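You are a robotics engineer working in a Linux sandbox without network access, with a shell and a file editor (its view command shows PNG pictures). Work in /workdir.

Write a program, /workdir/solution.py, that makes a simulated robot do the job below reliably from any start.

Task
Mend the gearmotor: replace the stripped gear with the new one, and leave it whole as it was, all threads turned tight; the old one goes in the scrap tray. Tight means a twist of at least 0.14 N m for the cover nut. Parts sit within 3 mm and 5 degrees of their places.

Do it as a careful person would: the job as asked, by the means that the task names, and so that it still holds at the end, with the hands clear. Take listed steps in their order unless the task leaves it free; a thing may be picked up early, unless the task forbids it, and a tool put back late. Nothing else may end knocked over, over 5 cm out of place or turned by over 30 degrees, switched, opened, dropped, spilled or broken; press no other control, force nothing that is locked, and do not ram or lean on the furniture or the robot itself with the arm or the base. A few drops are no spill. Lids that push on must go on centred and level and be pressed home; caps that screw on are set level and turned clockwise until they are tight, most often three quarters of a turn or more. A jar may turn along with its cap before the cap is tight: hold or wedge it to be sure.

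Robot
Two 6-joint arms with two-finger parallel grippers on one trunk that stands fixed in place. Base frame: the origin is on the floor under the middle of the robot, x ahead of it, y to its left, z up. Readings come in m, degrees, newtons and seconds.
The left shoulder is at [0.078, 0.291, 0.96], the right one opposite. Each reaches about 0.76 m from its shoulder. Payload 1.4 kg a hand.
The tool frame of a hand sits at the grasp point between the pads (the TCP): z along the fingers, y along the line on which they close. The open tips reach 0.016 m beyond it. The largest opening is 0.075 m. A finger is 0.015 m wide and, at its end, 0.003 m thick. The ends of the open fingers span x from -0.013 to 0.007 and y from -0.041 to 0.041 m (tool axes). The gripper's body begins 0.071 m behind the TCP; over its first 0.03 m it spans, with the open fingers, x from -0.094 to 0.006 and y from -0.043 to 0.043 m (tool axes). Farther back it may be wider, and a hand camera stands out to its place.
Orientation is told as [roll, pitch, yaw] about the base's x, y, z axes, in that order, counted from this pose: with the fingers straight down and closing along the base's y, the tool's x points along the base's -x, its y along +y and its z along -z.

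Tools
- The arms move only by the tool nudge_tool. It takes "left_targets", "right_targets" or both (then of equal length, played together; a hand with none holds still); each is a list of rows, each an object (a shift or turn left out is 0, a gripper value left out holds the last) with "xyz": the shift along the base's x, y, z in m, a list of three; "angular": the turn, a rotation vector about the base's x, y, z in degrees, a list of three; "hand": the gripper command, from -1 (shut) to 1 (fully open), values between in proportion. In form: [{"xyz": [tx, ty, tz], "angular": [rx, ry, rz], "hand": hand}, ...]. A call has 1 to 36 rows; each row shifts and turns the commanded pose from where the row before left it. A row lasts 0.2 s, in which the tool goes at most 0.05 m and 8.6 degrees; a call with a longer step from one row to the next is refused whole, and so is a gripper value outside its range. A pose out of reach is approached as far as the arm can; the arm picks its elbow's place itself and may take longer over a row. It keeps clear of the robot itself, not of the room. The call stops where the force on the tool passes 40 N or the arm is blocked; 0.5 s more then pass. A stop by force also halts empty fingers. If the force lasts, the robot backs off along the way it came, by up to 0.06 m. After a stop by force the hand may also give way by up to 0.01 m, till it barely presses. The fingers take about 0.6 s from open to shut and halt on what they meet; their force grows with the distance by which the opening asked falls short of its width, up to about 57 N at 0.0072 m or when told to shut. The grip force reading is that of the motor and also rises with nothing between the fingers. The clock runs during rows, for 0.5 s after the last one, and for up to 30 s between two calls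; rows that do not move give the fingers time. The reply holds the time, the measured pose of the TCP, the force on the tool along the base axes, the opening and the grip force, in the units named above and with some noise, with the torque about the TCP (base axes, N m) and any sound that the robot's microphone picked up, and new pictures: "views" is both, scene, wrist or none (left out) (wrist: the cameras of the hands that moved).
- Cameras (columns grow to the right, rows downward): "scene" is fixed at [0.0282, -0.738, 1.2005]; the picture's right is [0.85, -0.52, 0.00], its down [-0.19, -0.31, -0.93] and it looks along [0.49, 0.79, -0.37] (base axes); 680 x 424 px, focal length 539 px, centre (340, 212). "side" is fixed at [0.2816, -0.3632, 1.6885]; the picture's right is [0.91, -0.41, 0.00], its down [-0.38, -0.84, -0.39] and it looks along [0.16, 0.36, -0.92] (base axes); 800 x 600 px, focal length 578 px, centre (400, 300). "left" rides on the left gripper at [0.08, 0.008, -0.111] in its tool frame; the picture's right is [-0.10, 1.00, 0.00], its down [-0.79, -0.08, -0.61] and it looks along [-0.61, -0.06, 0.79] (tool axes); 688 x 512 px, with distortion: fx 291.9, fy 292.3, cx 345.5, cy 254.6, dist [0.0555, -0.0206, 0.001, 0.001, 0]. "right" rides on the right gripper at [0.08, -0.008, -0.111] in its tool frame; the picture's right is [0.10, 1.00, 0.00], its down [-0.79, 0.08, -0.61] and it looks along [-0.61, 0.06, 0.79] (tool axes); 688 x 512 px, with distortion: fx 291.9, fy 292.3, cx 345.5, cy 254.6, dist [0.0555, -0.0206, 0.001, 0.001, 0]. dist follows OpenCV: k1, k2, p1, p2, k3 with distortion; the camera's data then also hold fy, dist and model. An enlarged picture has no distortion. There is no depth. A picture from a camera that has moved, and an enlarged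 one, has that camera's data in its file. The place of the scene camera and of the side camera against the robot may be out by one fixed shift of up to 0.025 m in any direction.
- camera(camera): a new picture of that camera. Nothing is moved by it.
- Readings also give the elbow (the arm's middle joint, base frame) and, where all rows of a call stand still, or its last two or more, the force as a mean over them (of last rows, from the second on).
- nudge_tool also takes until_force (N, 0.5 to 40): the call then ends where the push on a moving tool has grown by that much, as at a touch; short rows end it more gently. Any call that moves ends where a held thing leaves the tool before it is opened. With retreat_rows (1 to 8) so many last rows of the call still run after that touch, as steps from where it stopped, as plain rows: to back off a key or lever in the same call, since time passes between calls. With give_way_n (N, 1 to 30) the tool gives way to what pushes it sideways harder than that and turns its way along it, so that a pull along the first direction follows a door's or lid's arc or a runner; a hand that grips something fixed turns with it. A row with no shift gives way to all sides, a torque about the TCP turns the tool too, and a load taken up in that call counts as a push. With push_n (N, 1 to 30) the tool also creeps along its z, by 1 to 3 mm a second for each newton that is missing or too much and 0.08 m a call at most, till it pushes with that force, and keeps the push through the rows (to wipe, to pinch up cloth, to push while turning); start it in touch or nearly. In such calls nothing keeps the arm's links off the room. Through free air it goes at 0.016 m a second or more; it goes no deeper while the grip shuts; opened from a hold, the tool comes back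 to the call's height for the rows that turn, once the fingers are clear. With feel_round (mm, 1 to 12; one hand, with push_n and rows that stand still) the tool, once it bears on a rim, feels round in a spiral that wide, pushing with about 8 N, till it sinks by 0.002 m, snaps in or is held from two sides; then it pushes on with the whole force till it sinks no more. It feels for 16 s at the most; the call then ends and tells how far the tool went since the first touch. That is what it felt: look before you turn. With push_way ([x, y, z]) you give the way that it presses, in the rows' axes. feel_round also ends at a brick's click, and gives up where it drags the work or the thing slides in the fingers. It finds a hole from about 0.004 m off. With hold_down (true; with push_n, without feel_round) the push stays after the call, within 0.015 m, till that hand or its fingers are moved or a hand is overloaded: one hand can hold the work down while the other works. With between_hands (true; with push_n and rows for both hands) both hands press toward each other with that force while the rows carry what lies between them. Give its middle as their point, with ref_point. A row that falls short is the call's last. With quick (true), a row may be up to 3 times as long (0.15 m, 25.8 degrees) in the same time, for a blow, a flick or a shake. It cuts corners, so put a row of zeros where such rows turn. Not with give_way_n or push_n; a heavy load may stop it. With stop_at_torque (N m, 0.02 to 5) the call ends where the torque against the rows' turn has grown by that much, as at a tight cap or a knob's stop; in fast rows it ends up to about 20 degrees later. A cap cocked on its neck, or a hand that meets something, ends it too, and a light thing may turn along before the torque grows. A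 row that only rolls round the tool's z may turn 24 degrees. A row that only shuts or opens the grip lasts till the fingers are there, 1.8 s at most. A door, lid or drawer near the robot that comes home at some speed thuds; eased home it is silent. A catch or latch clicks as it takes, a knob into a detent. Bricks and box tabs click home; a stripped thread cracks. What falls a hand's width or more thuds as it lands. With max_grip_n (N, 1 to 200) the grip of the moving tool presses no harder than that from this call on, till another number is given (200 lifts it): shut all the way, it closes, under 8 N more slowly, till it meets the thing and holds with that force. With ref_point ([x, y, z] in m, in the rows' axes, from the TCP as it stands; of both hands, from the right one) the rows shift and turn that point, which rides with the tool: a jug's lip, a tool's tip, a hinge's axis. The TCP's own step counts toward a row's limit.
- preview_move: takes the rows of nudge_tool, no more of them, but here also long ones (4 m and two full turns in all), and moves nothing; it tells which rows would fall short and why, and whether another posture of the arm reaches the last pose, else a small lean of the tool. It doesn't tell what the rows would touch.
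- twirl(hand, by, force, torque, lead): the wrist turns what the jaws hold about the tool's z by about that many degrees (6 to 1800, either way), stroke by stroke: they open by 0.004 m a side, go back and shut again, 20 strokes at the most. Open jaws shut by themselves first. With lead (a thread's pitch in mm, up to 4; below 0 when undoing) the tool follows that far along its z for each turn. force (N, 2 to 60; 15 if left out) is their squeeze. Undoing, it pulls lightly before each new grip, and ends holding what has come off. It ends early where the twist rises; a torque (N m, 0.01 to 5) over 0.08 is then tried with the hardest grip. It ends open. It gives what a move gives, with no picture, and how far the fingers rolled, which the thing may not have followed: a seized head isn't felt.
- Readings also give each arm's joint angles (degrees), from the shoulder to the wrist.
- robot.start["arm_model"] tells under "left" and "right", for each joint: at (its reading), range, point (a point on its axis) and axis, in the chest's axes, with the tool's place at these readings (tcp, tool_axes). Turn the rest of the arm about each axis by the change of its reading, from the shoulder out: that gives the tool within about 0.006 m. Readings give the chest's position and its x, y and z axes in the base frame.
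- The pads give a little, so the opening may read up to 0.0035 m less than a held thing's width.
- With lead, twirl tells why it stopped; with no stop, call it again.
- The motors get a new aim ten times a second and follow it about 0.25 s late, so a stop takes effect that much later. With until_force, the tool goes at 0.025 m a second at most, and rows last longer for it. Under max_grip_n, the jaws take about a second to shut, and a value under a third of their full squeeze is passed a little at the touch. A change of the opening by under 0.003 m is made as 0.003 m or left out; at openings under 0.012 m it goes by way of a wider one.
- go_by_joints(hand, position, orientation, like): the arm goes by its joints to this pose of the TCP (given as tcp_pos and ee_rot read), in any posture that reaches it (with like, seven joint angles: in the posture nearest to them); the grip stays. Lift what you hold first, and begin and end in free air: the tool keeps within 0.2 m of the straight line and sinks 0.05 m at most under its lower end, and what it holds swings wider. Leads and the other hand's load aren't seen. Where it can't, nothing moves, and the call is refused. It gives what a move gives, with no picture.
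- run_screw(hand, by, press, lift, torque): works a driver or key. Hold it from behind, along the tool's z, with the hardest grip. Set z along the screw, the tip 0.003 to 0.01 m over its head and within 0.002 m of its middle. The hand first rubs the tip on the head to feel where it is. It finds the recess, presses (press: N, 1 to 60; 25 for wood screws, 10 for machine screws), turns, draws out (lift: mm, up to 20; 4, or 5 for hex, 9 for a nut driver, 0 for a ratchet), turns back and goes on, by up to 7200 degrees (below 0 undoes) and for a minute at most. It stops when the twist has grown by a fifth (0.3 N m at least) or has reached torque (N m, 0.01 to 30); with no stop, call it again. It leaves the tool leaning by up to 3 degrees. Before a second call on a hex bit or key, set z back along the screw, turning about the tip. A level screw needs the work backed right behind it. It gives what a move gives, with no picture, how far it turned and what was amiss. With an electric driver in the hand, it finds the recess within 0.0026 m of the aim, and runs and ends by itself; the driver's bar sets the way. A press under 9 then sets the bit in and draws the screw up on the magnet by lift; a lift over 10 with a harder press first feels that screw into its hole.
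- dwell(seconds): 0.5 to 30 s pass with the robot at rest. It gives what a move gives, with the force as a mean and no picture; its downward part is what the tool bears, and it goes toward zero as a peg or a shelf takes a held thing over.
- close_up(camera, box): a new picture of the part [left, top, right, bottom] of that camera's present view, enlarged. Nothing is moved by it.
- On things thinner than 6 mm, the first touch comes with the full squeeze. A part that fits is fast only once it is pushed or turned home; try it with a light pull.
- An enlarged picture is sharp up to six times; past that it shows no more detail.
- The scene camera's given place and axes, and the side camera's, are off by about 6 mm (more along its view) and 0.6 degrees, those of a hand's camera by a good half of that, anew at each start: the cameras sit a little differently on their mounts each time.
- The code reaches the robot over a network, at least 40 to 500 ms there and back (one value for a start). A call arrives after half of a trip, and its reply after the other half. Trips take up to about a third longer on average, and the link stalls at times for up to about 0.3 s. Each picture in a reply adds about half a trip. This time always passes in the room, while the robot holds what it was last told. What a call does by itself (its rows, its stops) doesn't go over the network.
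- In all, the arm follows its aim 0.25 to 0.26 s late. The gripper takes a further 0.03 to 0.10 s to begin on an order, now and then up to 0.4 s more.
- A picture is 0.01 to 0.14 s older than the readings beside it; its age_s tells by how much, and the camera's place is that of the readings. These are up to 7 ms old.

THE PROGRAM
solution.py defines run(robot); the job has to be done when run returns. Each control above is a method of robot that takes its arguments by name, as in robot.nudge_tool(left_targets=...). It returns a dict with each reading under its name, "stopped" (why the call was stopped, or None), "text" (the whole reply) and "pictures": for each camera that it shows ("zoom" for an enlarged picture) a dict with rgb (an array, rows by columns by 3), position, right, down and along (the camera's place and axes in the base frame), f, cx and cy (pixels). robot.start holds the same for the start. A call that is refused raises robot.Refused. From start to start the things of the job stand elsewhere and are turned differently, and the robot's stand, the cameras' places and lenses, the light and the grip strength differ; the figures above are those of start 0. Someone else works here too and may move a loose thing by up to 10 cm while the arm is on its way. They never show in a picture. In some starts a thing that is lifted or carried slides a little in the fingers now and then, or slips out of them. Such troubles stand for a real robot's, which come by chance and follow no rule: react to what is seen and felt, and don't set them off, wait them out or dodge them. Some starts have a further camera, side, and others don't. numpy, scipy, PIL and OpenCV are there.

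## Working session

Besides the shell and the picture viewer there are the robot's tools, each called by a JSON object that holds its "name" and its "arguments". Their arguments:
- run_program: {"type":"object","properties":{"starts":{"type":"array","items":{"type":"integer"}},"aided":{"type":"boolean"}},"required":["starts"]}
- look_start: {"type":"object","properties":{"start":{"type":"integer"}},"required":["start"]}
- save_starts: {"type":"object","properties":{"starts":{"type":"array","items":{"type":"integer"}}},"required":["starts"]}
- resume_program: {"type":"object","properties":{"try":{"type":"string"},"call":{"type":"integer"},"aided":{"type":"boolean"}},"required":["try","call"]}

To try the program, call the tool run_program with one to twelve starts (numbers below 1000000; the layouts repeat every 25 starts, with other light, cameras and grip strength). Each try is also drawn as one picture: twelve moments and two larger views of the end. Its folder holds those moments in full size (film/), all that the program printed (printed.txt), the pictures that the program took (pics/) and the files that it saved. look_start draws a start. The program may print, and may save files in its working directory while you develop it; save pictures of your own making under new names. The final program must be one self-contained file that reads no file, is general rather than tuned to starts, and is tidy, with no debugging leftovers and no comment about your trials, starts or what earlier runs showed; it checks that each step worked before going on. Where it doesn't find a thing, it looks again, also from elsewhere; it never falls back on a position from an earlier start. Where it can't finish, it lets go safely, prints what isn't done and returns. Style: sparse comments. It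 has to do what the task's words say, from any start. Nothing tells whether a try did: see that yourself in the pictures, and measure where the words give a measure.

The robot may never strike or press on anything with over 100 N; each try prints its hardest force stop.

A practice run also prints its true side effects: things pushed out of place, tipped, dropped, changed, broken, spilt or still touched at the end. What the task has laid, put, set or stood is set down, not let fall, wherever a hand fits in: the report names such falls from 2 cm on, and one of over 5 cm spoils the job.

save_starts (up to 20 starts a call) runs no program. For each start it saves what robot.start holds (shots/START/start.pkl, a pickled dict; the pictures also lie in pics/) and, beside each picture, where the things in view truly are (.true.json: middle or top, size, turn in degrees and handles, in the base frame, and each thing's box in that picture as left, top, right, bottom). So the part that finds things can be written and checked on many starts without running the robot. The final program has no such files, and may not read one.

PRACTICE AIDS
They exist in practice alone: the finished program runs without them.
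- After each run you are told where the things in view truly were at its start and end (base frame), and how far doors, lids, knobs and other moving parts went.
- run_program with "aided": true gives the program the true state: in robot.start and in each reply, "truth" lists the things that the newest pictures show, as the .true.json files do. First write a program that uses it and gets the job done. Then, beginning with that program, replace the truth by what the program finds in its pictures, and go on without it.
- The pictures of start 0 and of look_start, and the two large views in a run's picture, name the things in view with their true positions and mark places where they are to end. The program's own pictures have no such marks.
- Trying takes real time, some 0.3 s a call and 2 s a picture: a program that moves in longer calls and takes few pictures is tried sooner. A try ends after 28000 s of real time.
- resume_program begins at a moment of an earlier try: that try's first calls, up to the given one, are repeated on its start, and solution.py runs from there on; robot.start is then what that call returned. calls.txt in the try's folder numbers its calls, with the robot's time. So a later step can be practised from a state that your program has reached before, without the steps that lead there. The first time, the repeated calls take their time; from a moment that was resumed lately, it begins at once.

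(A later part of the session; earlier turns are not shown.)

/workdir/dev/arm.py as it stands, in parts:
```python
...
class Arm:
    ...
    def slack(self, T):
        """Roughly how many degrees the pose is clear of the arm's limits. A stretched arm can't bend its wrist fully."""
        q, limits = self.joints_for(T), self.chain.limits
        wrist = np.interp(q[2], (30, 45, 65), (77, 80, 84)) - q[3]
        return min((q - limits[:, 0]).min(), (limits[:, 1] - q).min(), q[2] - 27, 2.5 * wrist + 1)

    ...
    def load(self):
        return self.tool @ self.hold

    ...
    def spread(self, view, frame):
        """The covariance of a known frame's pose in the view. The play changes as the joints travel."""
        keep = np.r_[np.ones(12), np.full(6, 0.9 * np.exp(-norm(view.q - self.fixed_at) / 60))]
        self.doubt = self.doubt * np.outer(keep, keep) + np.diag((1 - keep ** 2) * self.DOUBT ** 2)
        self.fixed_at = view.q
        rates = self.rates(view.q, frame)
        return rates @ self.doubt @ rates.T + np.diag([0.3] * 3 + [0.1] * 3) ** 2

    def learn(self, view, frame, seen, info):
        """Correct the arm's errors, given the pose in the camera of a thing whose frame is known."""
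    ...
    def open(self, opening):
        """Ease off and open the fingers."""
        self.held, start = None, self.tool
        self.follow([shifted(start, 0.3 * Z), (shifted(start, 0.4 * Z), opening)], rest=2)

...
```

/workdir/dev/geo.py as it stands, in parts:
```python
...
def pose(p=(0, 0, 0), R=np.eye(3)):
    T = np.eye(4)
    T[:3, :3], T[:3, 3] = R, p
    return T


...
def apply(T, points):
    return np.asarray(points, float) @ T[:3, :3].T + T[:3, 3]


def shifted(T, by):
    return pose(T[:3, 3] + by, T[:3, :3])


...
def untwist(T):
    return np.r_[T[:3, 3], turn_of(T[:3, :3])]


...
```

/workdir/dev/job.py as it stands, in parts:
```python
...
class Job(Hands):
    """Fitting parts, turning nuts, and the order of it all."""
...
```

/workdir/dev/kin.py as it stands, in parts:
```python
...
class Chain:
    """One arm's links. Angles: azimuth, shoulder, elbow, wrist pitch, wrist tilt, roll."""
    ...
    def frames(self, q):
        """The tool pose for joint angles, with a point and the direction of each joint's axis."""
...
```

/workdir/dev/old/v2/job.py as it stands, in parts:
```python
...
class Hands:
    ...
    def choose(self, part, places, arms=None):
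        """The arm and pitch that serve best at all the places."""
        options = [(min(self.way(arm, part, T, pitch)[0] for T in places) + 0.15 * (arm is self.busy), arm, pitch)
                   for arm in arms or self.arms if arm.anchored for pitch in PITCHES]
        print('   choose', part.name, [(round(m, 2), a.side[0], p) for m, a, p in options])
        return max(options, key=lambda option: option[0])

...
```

```bash
cd /workdir/dev; cat > t_res3.py <<'EOF'
import sys,pickle,glob,os
from full import *
st=pickle.load(open('/workdir/shots/0/start.pkl','rb'))
D=pickle.load(open('/tmp/fixes.pkl','rb'))
PL=Arm.DOUBT[12:]
def feats(q,b):
    a1,a2,a3,a4=np.radians([q[1],q[1]+q[2]-b,q[1]+q[2]+q[3],q[4]-90])
    F=np.zeros((6,5)); F[1,0]=np.sin(a1)-0.6; F[1,1]=np.sin(a2)-0.95; F[2,2]=np.sin(a2)-0.95; F[3,3]=np.sin(a3); F[4,4]=np.sin(a4)
    return F
for (run,side),L in D.items():
    ch=Chain(st,side)
    def truth(q,p,pl=np.zeros(6)):
        return shifted(ch.frames(q+p[:6]+pl+feats(q,ch.bend)@p[12:17])[0],p[6:9])@pose(R=rot(p[9:12]))
    def resid(p,x,pl=np.zeros(6)):
        return untwist(inv(inv(truth(x['q'],p,pl)@pose(p[17:20])@x['camera'])@x['motor'])@x['T'])
    for x in L:
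        x['q']=np.array(x['q']); p=np.zeros(20)
        J=np.array([(resid(p,x,0.01*e)-resid(p,x))/0.01 for e in np.eye(6)]).T
        w,V=np.linalg.eigh(x['info']); C=V@np.diag(1/np.maximum(w,1e-4))@V.T+J@np.diag(PL**2)@J.T+np.diag([0.03]*3+[0.02]*3)**2; x['W']=np.linalg.cholesky(np.linalg.inv(C)).T
    out=[]
    for name,sg,sc in(('const',1e-3,1e-3),('sag',3,1e-3),('sag+cam',3,3)):
        S=np.r_[Arm.DOUBT[:12],[sg]*5,[sc]*3]
        f=lambda p: np.concatenate([p]+[x['W']@resid(p*S,x) for x in L])
        r=least_squares(f,np.zeros(20),max_nfev=12); p=r.x*S; sd=np.sqrt(np.diag(np.linalg.inv(r.jac.T@r.jac)))*S
        print(run,side,len(L),name,'chi',round(2*r.cost,1),'off',p[:6].round(1),*( ['sag',p[12:17].round(1),'+-',sd[12:17].round(1)] if sg>1 else []),*(['cam',p[17:].round(1),sd[17:].round(1)] if sc>1 else []),flush=True)
EOF
time python t_res3.py
```

```text
010_start16 right 38 const chi 209.6 off [ 0.9  0.6 -1.6  4.4 -1.5  0.4]
010_start16 right 38 sag chi 196.1 off [ 1.   0.3 -2.1  5.  -1.4  0.5] sag [ 0.3  3.  -2.5  2.2 -0.4] +- [0.3 1.1 1.1 1.1 1.1]
010_start16 right 38 sag+cam chi 187.7 off [ 1.1  0.4 -2.1  4.9 -1.5  0.9] sag [ 0.2  3.1 -2.7  2.   0.7] +- [0.3 1.1 1.2 1.1 1.2] cam [ 1.  -0.4 -0.3] [0.4 0.5 2.2]
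010_start20 left 17 const chi 107.8 off [ 1.   0.1 -0.8 -0.3  0.4  1.1]
010_start20 left 17 sag chi 77.0 off [ 0.7  0.1 -0.1 -0.8  0.3  1.1] sag [ 1.9 -0.7 -3.   5.9 -1.1] +- [0.5 1.8 2.1 1.5 2.9]
010_start20 left 17 sag+cam chi 75.5 off [ 0.7  0.1 -0.1 -0.8  0.4  1.1] sag [ 1.9 -0.9 -2.8  5.5 -0.4] +- [0.5 1.8 2.1 1.6 2.9] cam [ 0.6  0.1 -0.7] [0.5 0.6 2.8]
010_start23 left 48 const chi 93.1 off [ 0.   0.4  0.1 -1.2  0.8 -0.1]
010_start23 left 48 sag chi 77.5 off [ 0.  -0.  -0.  -0.7  0.8 -0. ] sag [ 0.8  0.5 -1.3  0.2 -0.7] +- [0.4 1.  1.  0.5 0.2]
010_start23 left 48 sag+cam chi 76.5 off [ 0.1 -0.  -0.  -0.7  0.8  0.3] sag [ 0.8  0.6 -1.4  0.2 -0.6] +- [0.4 1.  1.  0.6 0.4] cam [-0.1 -0.4 -0.5] [0.7 0.5 1.2]
010_start23 right 10 const chi 35.3 off [-1.3  1.4 -1.5 -0.3  2.1 -1.4]
010_start23 right 10 sag chi 28.8 off [-1.2  0.8 -1.3 -0.1  2.1 -1.3] sag [ 0.9  0.8 -2.5  1.  -0.3] +- [0.5 2.1 2.4 1.2 0.8]
010_start23 right 10 sag+cam chi 26.8 off [-1.2  0.7 -1.  -0.3  2.  -1.6] sag [ 1.   0.6 -2.3  0.7  0.1] +- [0.5 2.2 2.5 1.3 1.1] cam [ 0.3  1.2 -0.3] [1.4 0.9 2.5]
010_start6 left 54 const chi 441.1 off [ 1.3 -0.2 -0.  -0.9 -0.9  0.5]
010_start6 left 54 sag chi 434.6 off [ 1.2 -0.5  0.2 -0.8 -0.9  0.5] sag [ 0.8 -0.3  0.4 -0.  -0.1] +- [0.3 1.1 1.2 0.8 0.5]
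010_start6 left 54 sag+cam chi 415.4 off [ 1.3 -0.4  0.2 -0.9 -0.9  1.1] sag [ 0.7 -0.6  0.6 -1.7  1.7] +- [0.3 1.1 1.2 0.9 0.7] cam [ 0.6 -0.8 -5.6] [0.5 0.5 1.9]
012_start6 left 19 const chi 66.7 off [ 1.4  0.3  0.9 -2.3 -0.8  0.9]
012_start6 left 19 sag chi 64.9 off [ 1.3  0.2  0.8 -2.2 -0.9  0.8] sag [ 0.1  0.2 -0.6  0.8 -1. ] +- [0.6 1.5 1.6 2.  0.9]
012_start6 left 19 sag+cam chi 63.6 off [ 1.3  0.3  0.7 -2.3 -0.8  1. ] sag [ 0.2  0.2 -0.7  1.1 -0.4] +- [0.6 1.6 1.6 2.2 1.5] cam [ 0.2 -0.8 -0.9] [1.1 0.8 2.7]
015_start6 left 10 const chi 33.0 off [ 1.  -1.   1.2 -1.1 -0.7  1.2]
015_start6 left 10 sag chi 29.9 off [ 1.  -1.3  1.1 -0.7 -0.7  1.2] sag [ 1.5  0.8 -1.1  0.   0.9] +- [1.  1.7 1.9 1.6 2.6]
015_start6 left 10 sag+cam chi 27.5 off [ 0.9 -1.2  0.9 -0.7 -0.7  0.8] sag [ 1.5  1.  -1.5  0.   0.3] +- [1.  1.7 2.  1.6 2.7] cam [0.1 1.  2.2] [0.6 0.8 2.5]
016_start0 left 7 const chi 12.2 off [ 2.4  1.2 -0.9  3.3  0.8  2.5]
016_start0 left 7 sag chi 11.3 off [ 2.4  1.1 -0.7  3.1  0.8  2.5] sag [ 0.4  0.  -0.   1.2 -0.4] +- [0.6 3.  3.  2.5 2.9]
016_start0 left 7 sag+cam chi 8.6 off [ 2.4  1.2 -0.2  2.4  0.9  2.5] sag [ 0.4  0.1 -0.   0.6 -0.2] +- [0.6 3.  3.  2.5 3. ] cam [ 1.4 -0.2 -1.1] [0.9 0.8 2.9]
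016_start6 left 11 const chi 17.9 off [ 1.1  0.3  0.3 -1.5 -0.7  1. ]
016_start6 left 11 sag chi 15.8 off [ 1.   0.   0.6 -1.5 -0.6  0.9] sag [ 0.5  0.2 -0.   0.1 -1.1] +- [0.4 3.  3.  1.4 1.4]
016_start6 left 11 sag+cam chi 15.0 off [ 1.   0.1  0.8 -1.7 -0.6  0.8] sag [ 0.5  0.2  0.  -0.2 -0.8] +- [0.5 3.  3.  1.6 1.6] cam [ 0.1  0.3 -2.1] [0.8 0.7 2.6]
024_start0 left 10 const chi 12.1 off [ 2.4  0.9 -0.8  3.3  0.8  2.5]
024_start0 left 10 sag chi 10.2 off [ 2.4  0.8 -0.5  3.2  0.8  2.6] sag [ 0.6 -0.1 -0.   0.7  0.4] +- [0.5 3.  3.  0.9 2.8]
024_start0 left 10 sag+cam chi 8.2 off [ 2.3  0.9 -0.1  2.6  0.8  2.5] sag [ 0.5 -0.  -0.1  0.7  0.1] +- [0.5 3.  3.  0.9 2.8] cam [ 1.1  0.  -0.6] [0.8 0.8 2.5]
024_start0 right 25 const chi 64.9 off [ 1.6  2.2 -2.9  6.   0.3 -0.9]
024_start0 right 25 sag chi 56.9 off [ 1.6  1.8 -3.2  6.5  0.3 -0.9] sag [ 0.6  0.9 -2.3  0.7 -0.9] +- [0.5 2.7 2.8 0.8 0.4]
024_start0 right 25 sag+cam chi 45.6 off [ 1.5  1.6 -2.6  6.2  0.3 -2. ] sag [ 0.7  0.6 -2.2  0.5 -0.8] +- [0.5 2.7 2.8 0.9 0.7] cam [-0.  2.  0.] [1.  0.6 2.1]
024_start16 right 33 const chi 30.1 off [ 0.9 -0.1 -0.4  3.9 -1.3  0.6]
024_start16 right 33 sag chi 26.9 off [ 0.9 -0.2 -0.2  3.7 -1.3  0.6] sag [ 0.3 -0.1  1.2  1.1 -0.7] +- [0.4 2.4 2.4 1.1 0.6]
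024_start16 right 33 sag+cam chi 20.2 off [ 0.8  0.1 -0.4  3.6 -1.3  0.6] sag [ 0.1  0.5  0.1  1.1 -0.2] +- [0.4 2.4 2.4 1.1 0.7] cam [ 0.8 -0.   0.3] [0.3 0.5 2.1]
024_start23 left 18 const chi 21.5 off [-0.2  1.  -2.   0.4  1.   0.1]
024_start23 left 18 sag chi 17.0 off [-0.1  0.7 -1.5  0.1  1.   0.2] sag [ 0.6 -0.2 -0.1  0.9 -1. ] +- [0.5 2.8 2.9 0.8 0.8]
024_start23 left 18 sag+cam chi 14.5 off [-0.2  0.9 -1.5 -0.   1.   0.3] sag [ 0.5 -0.2 -0.2  0.4  0.1] +- [0.5 2.8 2.9 0.8 1.1] cam [ 0.8 -0.4 -1.1] [0.7 0.6 2.3]
024_start6 left 31 const chi 36.6 off [ 1.2  0.5 -0.7 -0.8 -0.7  0.6]
024_start6 left 31 sag chi 33.9 off [ 1.1  0.1 -0.2 -1.  -0.7  0.6] sag [ 0.6 -0.  -0.1  0.6 -0.1] +- [0.5 3.  3.  0.6 0.6]
024_start6 left 31 sag+cam chi 32.5 off [ 1.2  0.2 -0.3 -1.  -0.7  1. ] sag [ 0.5  0.  -0.1  0.4  0.2] +- [0.5 3.  3.  0.7 1. ] cam [ 0.2 -0.6 -0.2] [0.7 0.5 2.5]
real	0m19.063s
user	0m19.236s
sys	0m0.024s
```

```bash
cd /workdir/dev; cat > t_res4.py <<'EOF'
import sys,pickle,copy
from full import *
run,side=sys.argv[1],sys.argv[2]
L=[x for x in pickle.load(open(f'/workdir/runs/{run}/log.pkl','rb'))['log'] if x['side']==side]
o=pickle.load(open(f'/workdir/runs/{run}/state0.pkl','rb')); a=o.arms[side=='right']
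print('after survey',a.error,'\n sd',np.sqrt(np.diag(a.doubt)))
class V: pass
for decay in(0,1):
    b=copy.deepcopy(a); b.error=np.zeros(18); b.doubt=np.diag(b.DOUBT**2)
    for x in L[:14]:
        v=V(); v.q=x['q']
        if decay: b.error[12:]*=0.9*np.exp(-norm(v.q-b.fixed_at)/60)
        sp=b.spread(v,x['motor']); prior=inv(b.eye(v))@x['motor']; j=untwist(inv(prior)@x['T']); t0=apply(b.truth(v.q),TIP)
        r=np.array([apply(b.truth(v.q,b.error+0.01*e),TIP)-t0 for e in np.eye(18)]).T/0.01; sd=np.sqrt(np.diag(r@b.doubt@r.T))
        if x['met']>0.6: b.learn(v,x['motor'],x['T'],x['info']+1e-4*np.eye(6))
        print(v.q.round(),round(x['met'],2),'maha',round(j@np.linalg.solve(sp+np.linalg.inv(x['info']+1e-4*np.eye(6)),j),1),'sd',sd.round(1),'dtip',(apply(b.truth(v.q),TIP)-t0).round(1),'e',b.error.round(1))
EOF
python t_res4.py 024_start0 right
```

```text
after survey [  1.64  -0.26   1.     4.2    0.46  -1.69  30.08 -10.66   4.03  -0.07   0.1   -0.06  -0.01  -0.1   -0.08   0.01   0.05   0.01] 
 sd [0.66 0.84 1.43 1.18 0.53 0.74 3.25 4.36 4.92 0.48 0.47 0.49 0.15 0.24 0.23 0.35 0.22 0.27]
[38. 14. 82. 76. 90. -0.] 0.89 maha 4.5 sd [35.6 36.8 18.2] dtip [  4.5 -18.7  -0.2] e [  1.6   0.4   0.8   3.5   0.1  -1.7  24.6 -12.9   3.7  -0.    0.1  -0.1   0.    0.    0.    0.1   0.   -0. ]
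[14. 31. 66. 75. 90. -1.] 0.91 maha 1.0 sd [5.8 6.4 4.7] dtip [0.6 2.2 3.4] e [ 1.5 -0.5  1.4  4.1  0.4 -1.8 30.  -9.3  3.6 -0.1  0.1 -0.1  0.  -0.  -0.   0.1  0.1 -0. ]
[-15.  14.  84.  75.  90.   0.] 0.76 maha 0.5 sd [5.6 3.6 2.8] dtip [ 1.  -0.1  1. ] e [  1.5  -0.3   1.    4.2   0.4  -1.8  29.9 -10.    4.1  -0.    0.1  -0.1   0.   -0.1  -0.    0.1   0.1  -0. ]
[-25.  -3. 102.  73.  90.   0.] 0.77 maha 0.4 sd [3.7 3.2 3. ] dtip [ 1.  -1.1  0.5] e [  1.6  -0.2   0.9   4.2   0.4  -1.6  29.5 -10.9   4.2  -0.1   0.1  -0.1   0.   -0.1  -0.1   0.    0.1  -0. ]
[ 31.  62.  32.  75. 109. -72.] 0.89 maha 12.3 sd [4.3 2.5 4.1] dtip [-4.6 -6.1 -5.7] e [  1.6   1.   -0.8   4.9   0.6  -1.5  24.4 -15.1   2.5   0.2   0.3  -0.4  -0.1   0.    0.1   0.3  -0.2  -0.3]
[36. 65. 24. 73. 70. 76.] 0.15 maha 9.0 sd [2.5 2.4 3.3] dtip [0. 0. 0.] e [  1.6   1.   -0.8   4.9   0.6  -1.5  24.4 -15.1   2.5   0.2   0.3  -0.4  -0.1   0.    0.1   0.3  -0.2  -0.3]
[34. 48. 59. 48. 88.  2.] 0.84 maha 5.8 sd [2.7 2.3 3.2] dtip [2.6 4.7 2.5] e [  1.6   1.2  -1.8   5.6   0.6  -1.3  24.5 -14.4   0.3   0.3   0.3  -0.5   0.   -0.   -0.1  -0.1  -0.1  -0. ]
[ 31.  61.  34.  73. 109. -67.] 0.89 maha 4.5 sd [2.3 2.  2.7] dtip [-2.1 -3.4 -2.8] e [  1.7   1.4  -2.4   6.    0.4  -1.2  24.  -15.1  -0.8   0.1   0.4  -0.6  -0.    0.1   0.    0.3  -0.4  -0.2]
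[36. 61. 33. 73. 71. 71.] 0.86 maha 3.5 sd [2.2 2.1 2.8] dtip [-0.7  3.3 -0.6] e [  1.8   1.4  -2.2   5.7   0.5  -1.   24.6 -16.1  -0.3   0.1   0.5  -0.7   0.1   0.1   0.    0.1  -0.1  -0.3]
[33. 48. 59. 48. 89.  3.] 0.86 maha 1.1 sd [2.2 2.  2.7] dtip [ 0.7 -0.4  0.7] e [  1.8   1.4  -2.3   5.8   0.5  -1.   24.4 -15.8  -0.4   0.1   0.5  -0.7   0.1   0.1  -0.    0.1  -0.2  -0.1]
[ 31.  65.  27.  73. 109. -67.] 0.81 maha 8.6 sd [2.2 1.9 2.7] dtip [-2.7 -3.9 -3.7] e [  1.8   1.8  -3.2   6.3   0.4  -1.   23.  -16.2  -1.6   0.    0.5  -0.8   0.    0.3   0.2   0.6  -0.6  -0.2]
[ 28.  61.  38.  67. 120. -75.] 0.91 maha 11.2 sd [1.6 1.4 2. ] dtip [3.2 3.2 4.5] e [  1.7   1.7  -3.4   6.6   0.5  -1.1  23.4 -15.8  -3.1   0.1   0.4  -0.7   0.    0.   -0.1   0.   -0.3  -0.2]
[39. 56. 50. 61. 61. 78.] 0.87 maha 1.7 sd [2.1 2.1 2.7] dtip [ 1.4  1.  -1.1] e [  1.7   1.7  -3.5   6.7   0.5  -1.   23.9 -15.9  -3.9   0.1   0.5  -0.8   0.    0.2  -0.1  -0.3  -0.2  -0.1]
[33. 38. 83. 25. 91.  2.] 0.79 maha 9.2 sd [2.4 2.  2.8] dtip [-5.1 -3.5 -0.1] e [  1.8   1.6  -2.3   5.6   0.6  -0.7  24.1 -16.9   1.    0.2   0.5  -0.9  -0.   -0.    0.1   0.5  -0.2   0. ]
[38. 14. 82. 76. 90. -0.] 0.89 maha 4.5 sd [35.6 36.8 18.2] dtip [  4.5 -18.7  -0.2] e [  1.6   0.4   0.8   3.5   0.1  -1.7  24.6 -12.9   3.7  -0.    0.1  -0.1   0.    0.    0.    0.1   0.   -0. ]
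[14. 31. 66. 75. 90. -1.] 0.91 maha 1.1 sd [5.8 6.4 4.6] dtip [0.3 2.1 3.5] e [ 1.4 -0.5  1.4  4.1  0.4 -1.9 29.9 -8.9  3.6 -0.1  0.1 -0.1  0.  -0.  -0.   0.1  0.1 -0. ]
[-15.  14.  84.  75.  90.   0.] 0.76 maha 0.6 sd [5.6 3.6 2.8] dtip [0.9 0.1 1.1] e [ 1.4 -0.3  1.1  4.3  0.5 -1.8 29.9 -9.3  4.1 -0.   0.1 -0.1  0.  -0.1 -0.   0.   0.1 -0. ]
[-25.  -3. 102.  73.  90.   0.] 0.77 maha 0.5 sd [3.7 3.2 3. ] dtip [ 1.2 -1.   0.6] e [  1.5  -0.2   0.9   4.3   0.5  -1.8  29.6 -10.2   4.2  -0.1   0.1  -0.1   0.   -0.1  -0.1  -0.1   0.1   0. ]
[ 31.  62.  32.  75. 109. -72.] 0.89 maha 11.5 sd [4.3 2.5 4.1] dtip [-4.9 -5.5 -4.7] e [  1.6   0.9  -0.8   4.9   0.7  -1.5  24.6 -14.8   2.5   0.3   0.3  -0.4  -0.1   0.1   0.1   0.3  -0.3  -0.3]
[36. 65. 24. 73. 70. 76.] 0.15 maha 10.3 sd [2.5 2.4 3.3] dtip [0. 0. 0.] e [  1.6   0.9  -0.8   4.9   0.7  -1.5  24.6 -14.8   2.5   0.3   0.3  -0.4  -0.    0.    0.    0.   -0.   -0. ]
[34. 48. 59. 48. 88.  2.] 0.84 maha 2.1 sd [2.7 2.3 3.2] dtip [2.1 2.  1.1] e [  1.4   1.1  -1.6   5.5   0.7  -1.6  24.3 -13.5   1.1   0.3   0.3  -0.5   0.1   0.   -0.1  -0.2  -0.1   0.1]
[ 31.  61.  34.  73. 109. -67.] 0.89 maha 4.4 sd [2.3 2.  2.7] dtip [-1.6 -3.  -2.5] e [  1.5   1.3  -2.1   5.8   0.5  -1.5  23.6 -14.1   0.1   0.2   0.4  -0.6  -0.    0.1   0.1   0.3  -0.3  -0.1]
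[36. 61. 33. 73. 71. 71.] 0.86 maha 2.4 sd [2.2 2.1 2.8] dtip [-1.2  1.6 -1.8] e [  1.6   1.4  -2.1   5.8   0.5  -1.4  23.7 -14.7   0.3   0.1   0.4  -0.6   0.1   0.1   0.   -0.1   0.1  -0.2]
[33. 48. 59. 48. 89.  3.] 0.86 maha 0.5 sd [2.2 2.  2.7] dtip [-0.1  0.3 -0.6] e [  1.6   1.5  -2.3   5.9   0.4  -1.4  23.6 -14.5   0.1   0.2   0.4  -0.6   0.1   0.1   0.   -0.   -0.    0.1]
[ 31.  65.  27.  73. 109. -67.] 0.81 maha 10.3 sd [2.2 1.9 2.7] dtip [-3.  -3.9 -4.3] e [  1.6   1.9  -3.2   6.5   0.3  -1.3  22.1 -14.9  -1.1   0.1   0.4  -0.7  -0.    0.2   0.2   0.5  -0.4  -0.1]
[ 28.  61.  38.  67. 120. -75.] 0.91 maha 5.2 sd [1.6 1.4 2. ] dtip [2.3 2.3 3. ] e [  1.6   1.8  -3.4   6.7   0.4  -1.4  22.5 -14.7  -2.4   0.1   0.4  -0.6   0.    0.   -0.   -0.1  -0.1  -0.1]
[39. 56. 50. 61. 61. 78.] 0.87 maha 2.5 sd [2.1 2.1 2.7] dtip [ 2.1  1.5 -0.8] e [  1.6   1.8  -3.6   6.8   0.4  -1.2  23.1 -14.9  -3.5   0.1   0.4  -0.8  -0.    0.1  -0.1  -0.5  -0.   -0. ]
[33. 38. 83. 25. 91.  2.] 0.79 maha 5.0 sd [2.4 2.  2.8] dtip [-3.8 -2.7 -0.2] e [  1.7   1.7  -2.6   6.    0.4  -1.1  23.2 -15.6   0.2   0.1   0.4  -0.9  -0.   -0.1   0.1   0.5   0.    0.2]
```

```bash
cd /workdir/dev; python - <<'EOF'
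import re
s=open('arm.py').read()
s=s.replace("""        wrist = np.interp(q[2], (30, 45, 65), (77, 80, 84)) - q[3]
        return min((q - limits[:, 0]).min(), (limits[:, 1] - q).min(), q[2] - 27, 2.5 * wrist + 1)""","""        wrist = np.interp(q[2], (30, 45, 65), (77, 80, 84)) - q[3]
        return min((q - limits[:, 0]).min(), (limits[:, 1] - q).min(), q[2] - 37, 2.5 * wrist + 1)""")
s=s.replace("""        self.fixed_at = view.q
""","""        self.error, self.fixed_at = self.error * keep, view.q
""")
open('arm.py','w').write(s)
EOF
python t_plan.py
```

```text
0 (np.float64(510.0), np.float64(80.0)) new  r0 2.0 | firs l10 1.8 220 | seco r30 0.6 130 | cove l20 1.6 | outp l30 1.9 | gold l20 1.6 | blue l20 1.6 | blac l20 1.6 | stri l10 1.7 | stri r10 2.0
1 (np.float64(460.0), np.float64(180.0)) new  r20 1.9 | firs l0 2.0 230 | seco l10 1.8 220 | cove l0 1.7 | outp l10 2.0 | gold l0 1.8 | blue l0 1.7 | blac l0 1.7 | stri l10 1.7 | stri r0 2.0
2 (np.float64(410.0), np.float64(130.0)) new  r0 2.0 | firs l0 2.0 230 | seco l0 2.0 230 | cove l0 1.7 | outp l0 2.0 | gold l0 1.8 | blue l0 1.7 | blac l0 1.7 | stri l10 1.7 | stri r0 2.0
3 (np.float64(510.0), np.float64(130.0)) new  l10 2.0 | firs l10 1.8 220 | seco l30 0.7 140 | cove l10 1.6 | outp l20 1.9 | gold l20 1.6 | blue l0 1.7 | blac l0 1.7 | stri l10 1.7 | stri r10 2.0
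4 (np.float64(460.0), np.float64(80.0)) new  l30 1.9 | firs l0 2.0 230 | seco r10 1.3 170 | cove l10 1.6 | outp l20 1.9 | gold l0 1.8 | blue l0 1.7 | blac l0 1.7 | stri l10 1.7 | stri r0 2.0
5 (np.float64(460.0), np.float64(30.0)) new  r30 1.2 | firs l0 2.0 230 | seco r10 1.8 220 | cove l10 1.6 | outp r20 1.9 | gold r20 1.7 | blue l10 1.7 | blac l0 1.7 | stri l10 1.7 | stri r10 2.0
6 (np.float64(510.0), np.float64(230.0)) new  l20 1.2 | firs l10 1.8 220 | seco l10 1.7 210 | cove l0 1.7 | outp l10 2.0 | gold l0 1.8 | blue l0 1.7 | blac l0 1.7 | stri l10 1.7 | stri r10 2.0
7 (np.float64(460.0), np.float64(80.0)) new  r0 2.0 | stri r0 2.0
8 (np.float64(410.0), np.float64(130.0)) new  r0 2.0 | stri r10 2.0
9 (np.float64(460.0), np.float64(130.0)) new  l40 0.9 | firs l0 2.0 230 | seco l10 1.7 210 | cove l0 1.7 | outp l10 2.0 | gold l0 1.8 | blue l0 1.7 | blac l0 1.7 | stri l10 1.7 | stri r0 2.0
10 (np.float64(460.0), np.float64(230.0)) new  l40 1.8 | firs l0 2.0 230 | seco l0 2.0 230 | cove l0 1.7 | outp l0 2.0 | gold l0 1.8 | blue l0 1.7 | blac l0 1.7 | stri l10 1.7 | stri r0 2.0
11 (np.float64(510.0), np.float64(180.0)) new  r10 2.0 | firs l10 1.8 220 | seco l20 0.9 150 | cove l0 1.7 | outp l20 1.9 | gold l0 1.8 | blue l0 1.7 | blac l0 1.7 | stri l10 1.7 | stri r10 2.0
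12 (np.float64(460.0), np.float64(30.0)) new  l30 1.9 | stri r0 2.0
13 (np.float64(460.0), np.float64(130.0)) new  r0 2.0 | stri r0 2.0
14 (np.float64(510.0), np.float64(180.0)) new  l0 1.9 | stri r10 2.0
15 (np.float64(510.0), np.float64(80.0)) new  l40 1.8 | stri r20 1.9
16 (np.float64(488.0), np.float64(-233.0)) new  r0 1.5 | firs r30 0.8 150 | seco r0 2.0 230 | cove r0 1.7 | outp r0 2.0 | gold r0 1.8 | blue r10 1.7 | blac r10 1.7 | stri r20 1.6 | stri r0 2.0
17 (np.float64(453.0), np.float64(-198.0)) new  r0 1.8 | firs r10 1.1 150 | seco r0 2.0 230 | cove r0 1.7 | outp r0 2.0 | gold r0 1.8 | blue r0 1.7 | blac r10 1.7 | stri r20 1.6 | stri r0 2.0
18 (np.float64(510.0), np.float64(130.0)) new  l20 -7.4 | stri r10 2.0
19 (np.float64(510.0), np.float64(130.0)) new  l30 1.9 | stri r30 1.8
20 (np.float64(410.0), np.float64(180.0)) new  r0 2.0 | firs l0 2.0 230 | seco l0 2.0 230 | cove l0 1.7 | outp l0 2.0 | gold l0 1.8 | blue l0 1.7 | blac l0 1.7 | stri l10 1.7 | stri r0 2.0
21 (np.float64(460.0), np.float64(80.0)) new  l10 1.9 | stri r10 2.0
22 (np.float64(510.0), np.float64(130.0)) new  l20 1.9 | stri r10 2.0
23 (np.float64(510.0), np.float64(30.0)) new  l40 1.8 | firs l10 1.7 210 | seco r20 0.9 150 | cove l30 1.5 | outp l30 1.9 | gold r30 1.6 | blue l20 1.6 | blac l20 1.6 | stri l20 1.6 | stri r10 2.0
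24 (np.float64(460.0), np.float64(80.0)) new  r0 2.0 | stri r0 2.0
```

```bash
cd /workdir; python - <<'EOF'
import json,glob
for s in (18,9,6,5,16):
    for f in glob.glob(f'shots/{s}/pics/*.true.json'):
        for x in json.load(open(f))['things']:
            if x['name'] in('new gear','gear cover plate'): print(s,f[-18:],x)
EOF
ls runs/008_start18 runs/008_start18/pics | head -40; ls runs/*18*
```

```text
18 000_side.true.json {'name': 'new gear', 'centre': [0.563, 0.166, 0.753], 'size': [0.036, 0.036, 0.015], 'yaw': -88.0, 'tilt': 20, 'foot_top_z': [0.74, 0.767], 'box': [454, 221, 477, 245]}
18 000_side.true.json {'name': 'gear cover plate', 'centre': [0.51, 0.13, 0.841], 'size': [0.216, 0.028, 0.016], 'yaw': -90.0, 'tilt': 0, 'foot_top_z': [0.833, 0.849], 'box': [424, 171, 456, 314]}
18 00_scene.true.json {'name': 'new gear', 'centre': [0.563, 0.166, 0.753], 'size': [0.036, 0.036, 0.015], 'yaw': -88.0, 'tilt': 20, 'foot_top_z': [0.74, 0.767], 'box': [272, 328, 285, 343]}
18 00_scene.true.json {'name': 'gear cover plate', 'centre': [0.51, 0.13, 0.841], 'size': [0.216, 0.028, 0.016], 'yaw': -90.0, 'tilt': 0, 'foot_top_z': [0.833, 0.849], 'box': [291, 264, 335, 309]}
18 00_right.true.json {'name': 'new gear', 'centre': [0.563, 0.166, 0.753], 'size': [0.036, 0.036, 0.015], 'yaw': -88.0, 'tilt': 20, 'foot_top_z': [0.74, 0.767]}
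18 00_right.true.json {'name': 'gear cover plate', 'centre': [0.51, 0.13, 0.841], 'size': [0.216, 0.028, 0.016], 'yaw': -90.0, 'tilt': 0, 'foot_top_z': [0.833, 0.849], 'box': [396, 310, 546, 328]}
18 000_left.true.json {'name': 'new gear', 'centre': [0.563, 0.166, 0.753], 'size': [0.036, 0.036, 0.015], 'yaw': -88.0, 'tilt': 20, 'foot_top_z': [0.74, 0.767]}
18 000_left.true.json {'name': 'gear cover plate', 'centre': [0.51, 0.13, 0.841], 'size': [0.216, 0.028, 0.016], 'yaw': -90.0, 'tilt': 0, 'foot_top_z': [0.833, 0.849], 'box': [197, 288, 359, 311]}
9 000_side.true.json {'name': 'new gear', 'centre': [0.54, 0.04, 0.747], 'size': [0.036, 0.036, 0.015], 'yaw': -20.0, 'tilt': 0, 'foot_top_z': [0.74, 0.755], 'box': [332, 229, 364, 259]}
9 000_side.true.json {'name': 'gear cover plate', 'centre': [0.46, 0.13, 0.841], 'size': [0.216, 0.028, 0.016], 'yaw': -90.0, 'tilt': 0, 'foot_top_z': [0.833, 0.849], 'box': [175, 270, 366, 311]}
9 00_scene.true.json {'name': 'new gear', 'centre': [0.54, 0.04, 0.747], 'size': [0.036, 0.036, 0.015], 'yaw': -20.0, 'tilt': 0, 'foot_top_z': [0.74, 0.755], 'box': [391, 268, 413, 282]}
9 00_scene.true.json {'name': 'gear cover plate', 'centre': [0.46, 0.13, 0.841], 'size': [0.216, 0.028, 0.016], 'yaw': -90.0, 'tilt': 0, 'foot_top_z': [0.833, 0.849], 'box': [316, 203, 374, 237]}
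9 00_right.true.json {'name': 'new gear', 'centre': [0.54, 0.04, 0.747], 'size': [0.036, 0.036, 0.015], 'yaw': -20.0, 'tilt': 0, 'foot_top_z': [0.74, 0.755], 'box': [374, 279, 394, 292]}
9 00_right.true.json {'name': 'gear cover plate', 'centre': [0.46, 0.13, 0.841], 'size': [0.216, 0.028, 0.016], 'yaw': -90.0, 'tilt': 0, 'foot_top_z': [0.833, 0.849], 'box': [390, 280, 552, 310]}
9 000_left.true.json {'name': 'new gear', 'centre': [0.54, 0.04, 0.747], 'size': [0.036, 0.036, 0.015], 'yaw': -20.0, 'tilt': 0, 'foot_top_z': [0.74, 0.755]}
9 000_left.true.json {'name': 'gear cover plate', 'centre': [0.46, 0.13, 0.841], 'size': [0.216, 0.028, 0.016], 'yaw': -90.0, 'tilt': 0, 'foot_top_z': [0.833, 0.849], 'box': [175, 241, 355, 272]}
6 000_side.true.json {'name': 'new gear', 'centre': [0.582, 0.218, 0.747], 'size': [0.036, 0.036, 0.015], 'yaw': -110.0, 'tilt': 0, 'foot_top_z': [0.74, 0.755], 'box': [309, 214, 338, 242]}
6 000_side.true.json {'name': 'gear cover plate', 'centre': [0.51, 0.23, 0.841], 'size': [0.216, 0.028, 0.016], 'yaw': -90.0, 'tilt': 0, 'foot_top_z': [0.833, 0.849], 'box': [201, 217, 378, 282]}
6 00_scene.true.json {'name': 'new gear', 'centre': [0.582, 0.218, 0.747], 'size': [0.036, 0.036, 0.015], 'yaw': -110.0, 'tilt': 0, 'foot_top_z': [0.74, 0.755], 'box': [215, 352, 226, 361]}
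6 00_scene.true.json {'name': 'gear cover plate', 'centre': [0.51, 0.23, 0.841], 'size': [0.216, 0.028, 0.016], 'yaw': -90.0, 'tilt': 0, 'foot_top_z': [0.833, 0.849], 'box': [184, 282, 319, 368]}
6 00_right.true.json {'name': 'new gear', 'centre': [0.582, 0.218, 0.747], 'size': [0.036, 0.036, 0.015], 'yaw': -110.0, 'tilt': 0, 'foot_top_z': [0.74, 0.755]}
6 00_right.true.json {'name': 'gear cover plate', 'centre': [0.51, 0.23, 0.841], 'size': [0.216, 0.028, 0.016], 'yaw': -90.0, 'tilt': 0, 'foot_top_z': [0.833, 0.849]}
6 000_left.true.json {'name': 'new gear', 'centre': [0.582, 0.218, 0.747], 'size': [0.036, 0.036, 0.015], 'yaw': -110.0, 'tilt': 0, 'foot_top_z': [0.74, 0.755]}
6 000_left.true.json {'name': 'gear cover plate', 'centre': [0.51, 0.23, 0.841], 'size': [0.216, 0.028, 0.016], 'yaw': -90.0, 'tilt': 0, 'foot_top_z': [0.833, 0.849], 'box': [278, 285, 415, 309]}
5 000_side.true.json {'name': 'new gear', 'centre': [0.554, -0.043, 0.747], 'size': [0.036, 0.036, 0.015], 'yaw': -126.0, 'tilt': 0, 'foot_top_z': [0.74, 0.755], 'box': [334, 402, 360, 428]}
5 000_side.true.json {'name': 'gear cover plate', 'centre': [0.46, 0.03, 0.841], 'size': [0.216, 0.028, 0.016], 'yaw': -90.0, 'tilt': 0, 'foot_top_z': [0.833, 0.849], 'box': [357, 328, 495, 435]}
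5 00_scene.true.json {'name': 'new gear', 'centre': [0.554, -0.043, 0.747], 'size': [0.036, 0.036, 0.015], 'yaw': -126.0, 'tilt': 0, 'foot_top_z': [0.74, 0.755], 'box': [283, 338, 296, 352]}
5 00_scene.true.json {'name': 'gear cover plate', 'centre': [0.46, 0.03, 0.841], 'size': [0.216, 0.028, 0.016], 'yaw': -90.0, 'tilt': 0, 'foot_top_z': [0.833, 0.849], 'box': [263, 288, 372, 341]}
5 00_right.true.json {'name': 'new gear', 'centre': [0.554, -0.043, 0.747], 'size': [0.036, 0.036, 0.015], 'yaw': -126.0, 'tilt': 0, 'foot_top_z': [0.74, 0.755]}
5 00_right.true.json {'name': 'gear cover plate', 'centre': [0.46, 0.03, 0.841], 'size': [0.216, 0.028, 0.016], 'yaw': -90.0, 'tilt': 0, 'foot_top_z': [0.833, 0.849], 'box': [342, 280, 499, 300]}
5 000_left.true.json {'name': 'new gear', 'centre': [0.554, -0.043, 0.747], 'size': [0.036, 0.036, 0.015], 'yaw': -126.0, 'tilt': 0, 'foot_top_z': [0.74, 0.755]}
5 000_left.true.json {'name': 'gear cover plate', 'centre': [0.46, 0.03, 0.841], 'size': [0.216, 0.028, 0.016], 'yaw': -90.0, 'tilt': 0, 'foot_top_z': [0.833, 0.849], 'box': [176, 266, 346, 300]}
16 000_side.true.json {'name': 'new gear', 'centre': [0.472, -0.338, 0.751], 'size': [0.036, 0.036, 0.015], 'yaw': 100.0, 'tilt': 14, 'foot_top_z': [0.738, 0.765], 'box': [343, 244, 370, 269]}
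16 000_side.true.json {'name': 'gear cover plate', 'centre': [0.488, -0.233, 0.841], 'size': [0.216, 0.028, 0.016], 'yaw': -135.0, 'tilt': 0, 'foot_top_z': [0.833, 0.849], 'box': [261, 243, 404, 366]}
16 00_scene.true.json {'name': 'new gear', 'centre': [0.472, -0.338, 0.751], 'size': [0.036, 0.036, 0.015], 'yaw': 100.0, 'tilt': 14, 'foot_top_z': [0.738, 0.765]}
16 00_scene.true.json {'name': 'gear cover plate', 'centre': [0.488, -0.233, 0.841], 'size': [0.216, 0.028, 0.016], 'yaw': -135.0, 'tilt': 0, 'foot_top_z': [0.833, 0.849], 'box': [194, 268, 257, 319]}
16 00_right.true.json {'name': 'new gear', 'centre': [0.472, -0.338, 0.751], 'size': [0.036, 0.036, 0.015], 'yaw': 100.0, 'tilt': 14, 'foot_top_z': [0.738, 0.765], 'box': [373, 233, 399, 254]}
16 00_right.true.json {'name': 'gear cover plate', 'centre': [0.488, -0.233, 0.841], 'size': [0.216, 0.028, 0.016], 'yaw': -135.0, 'tilt': 0, 'foot_top_z': [0.833, 0.849], 'box': [431, 235, 484, 296]}
16 000_left.true.json {'name': 'new gear', 'centre': [0.472, -0.338, 0.751], 'size': [0.036, 0.036, 0.015], 'yaw': 100.0, 'tilt': 14, 'foot_top_z': [0.738, 0.765]}
16 000_left.true.json {'name': 'gear cover plate', 'centre': [0.488, -0.233, 0.841], 'size': [0.216, 0.028, 0.016], 'yaw': -135.0, 'tilt': 0, 'foot_top_z': [0.833, 0.849], 'box': [-7, 305, 75, 349]}
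runs/008_start18:
calls.txt
film
film.png
pics
printed.txt
solution.py
survey.pkl

runs/008_start18/pics:
000_left.json
000_left.png
000_right.json
000_right.png
000_scene.json
000_scene.png
000_side.json
000_side.png
003_zoom.json
003_zoom.png
007_zoom.json
007_zoom.png
009_left.json
009_left.png
011_left.json
011_left.png
014_left.json
014_left.png
016_left.json
016_left.png
018_right.json
018_right.png
021_right.json
021_right.png
023_right.json
023_right.png
025_right.json
025_right.png
runs/008_start18:
calls.txt
film
film.png
pics
printed.txt
solution.py
survey.pkl

runs/018_start16:
calls.txt
film
film.png
pics
prev.pkl
printed.txt
solution.py
```

```bash
cd /workdir/dev; cat > t_plan2.py <<'EOF'
from job import *
import time,io,contextlib,pickle,json,glob,sys
np.set_printoptions(suppress=True,linewidth=200,precision=0)
class R: pass
for s in (18,9,6,5,16,17):
    r=R(); r.start=pickle.load(open(f'/workdir/shots/{s}/start.pkl','rb')); h=Job(r); sc=h.scene; d={}
    for f in glob.glob(f'/workdir/shots/{s}/pics/*.true.json'):
        for x in json.load(open(f))['things']:
            if 'centre' in x: d[x['name']]=x
    c=d['gear cover plate']; sc.motor=pose([*1000*np.array(c['centre'][:2]),740],rot(Z*c['yaw']))
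    for a in h.arms: a.anchored=True
    for p in sc.parts: p.seated=False
    g=d['new gear']; Rm=rot(np.cross(Z,sc.back)*g['tilt']); T=pose(1000*np.array(g['centre'])-Rm@Z*7.5,Rm)
    print(s,apply(inv(sc.motor),T[:3,3])); h.choose(sc.new,[T])
EOF
python t_plan2.py
```

```text
18 [-36.  50.   6.]
   choose new gear l40:1.13
9 [90. 80. -0.]
   choose new gear l30:1.29 l40:0.89 r30:0.28
6 [12. 72. -0.]
   choose new gear l20:1.70 l30:1.35
5 [73. 94. -0.]
   choose new gear r30:1.65 r40:1.03
16 [86. 61.  4.]
   choose new gear r0:1.19 r10:1.98 r20:1.86 r30:1.68 r40:1.26
17 [74. 73. -0.]
   choose new gear r0:2.00 r10:1.87 r20:1.69 r30:1.50 r40:1.45
```

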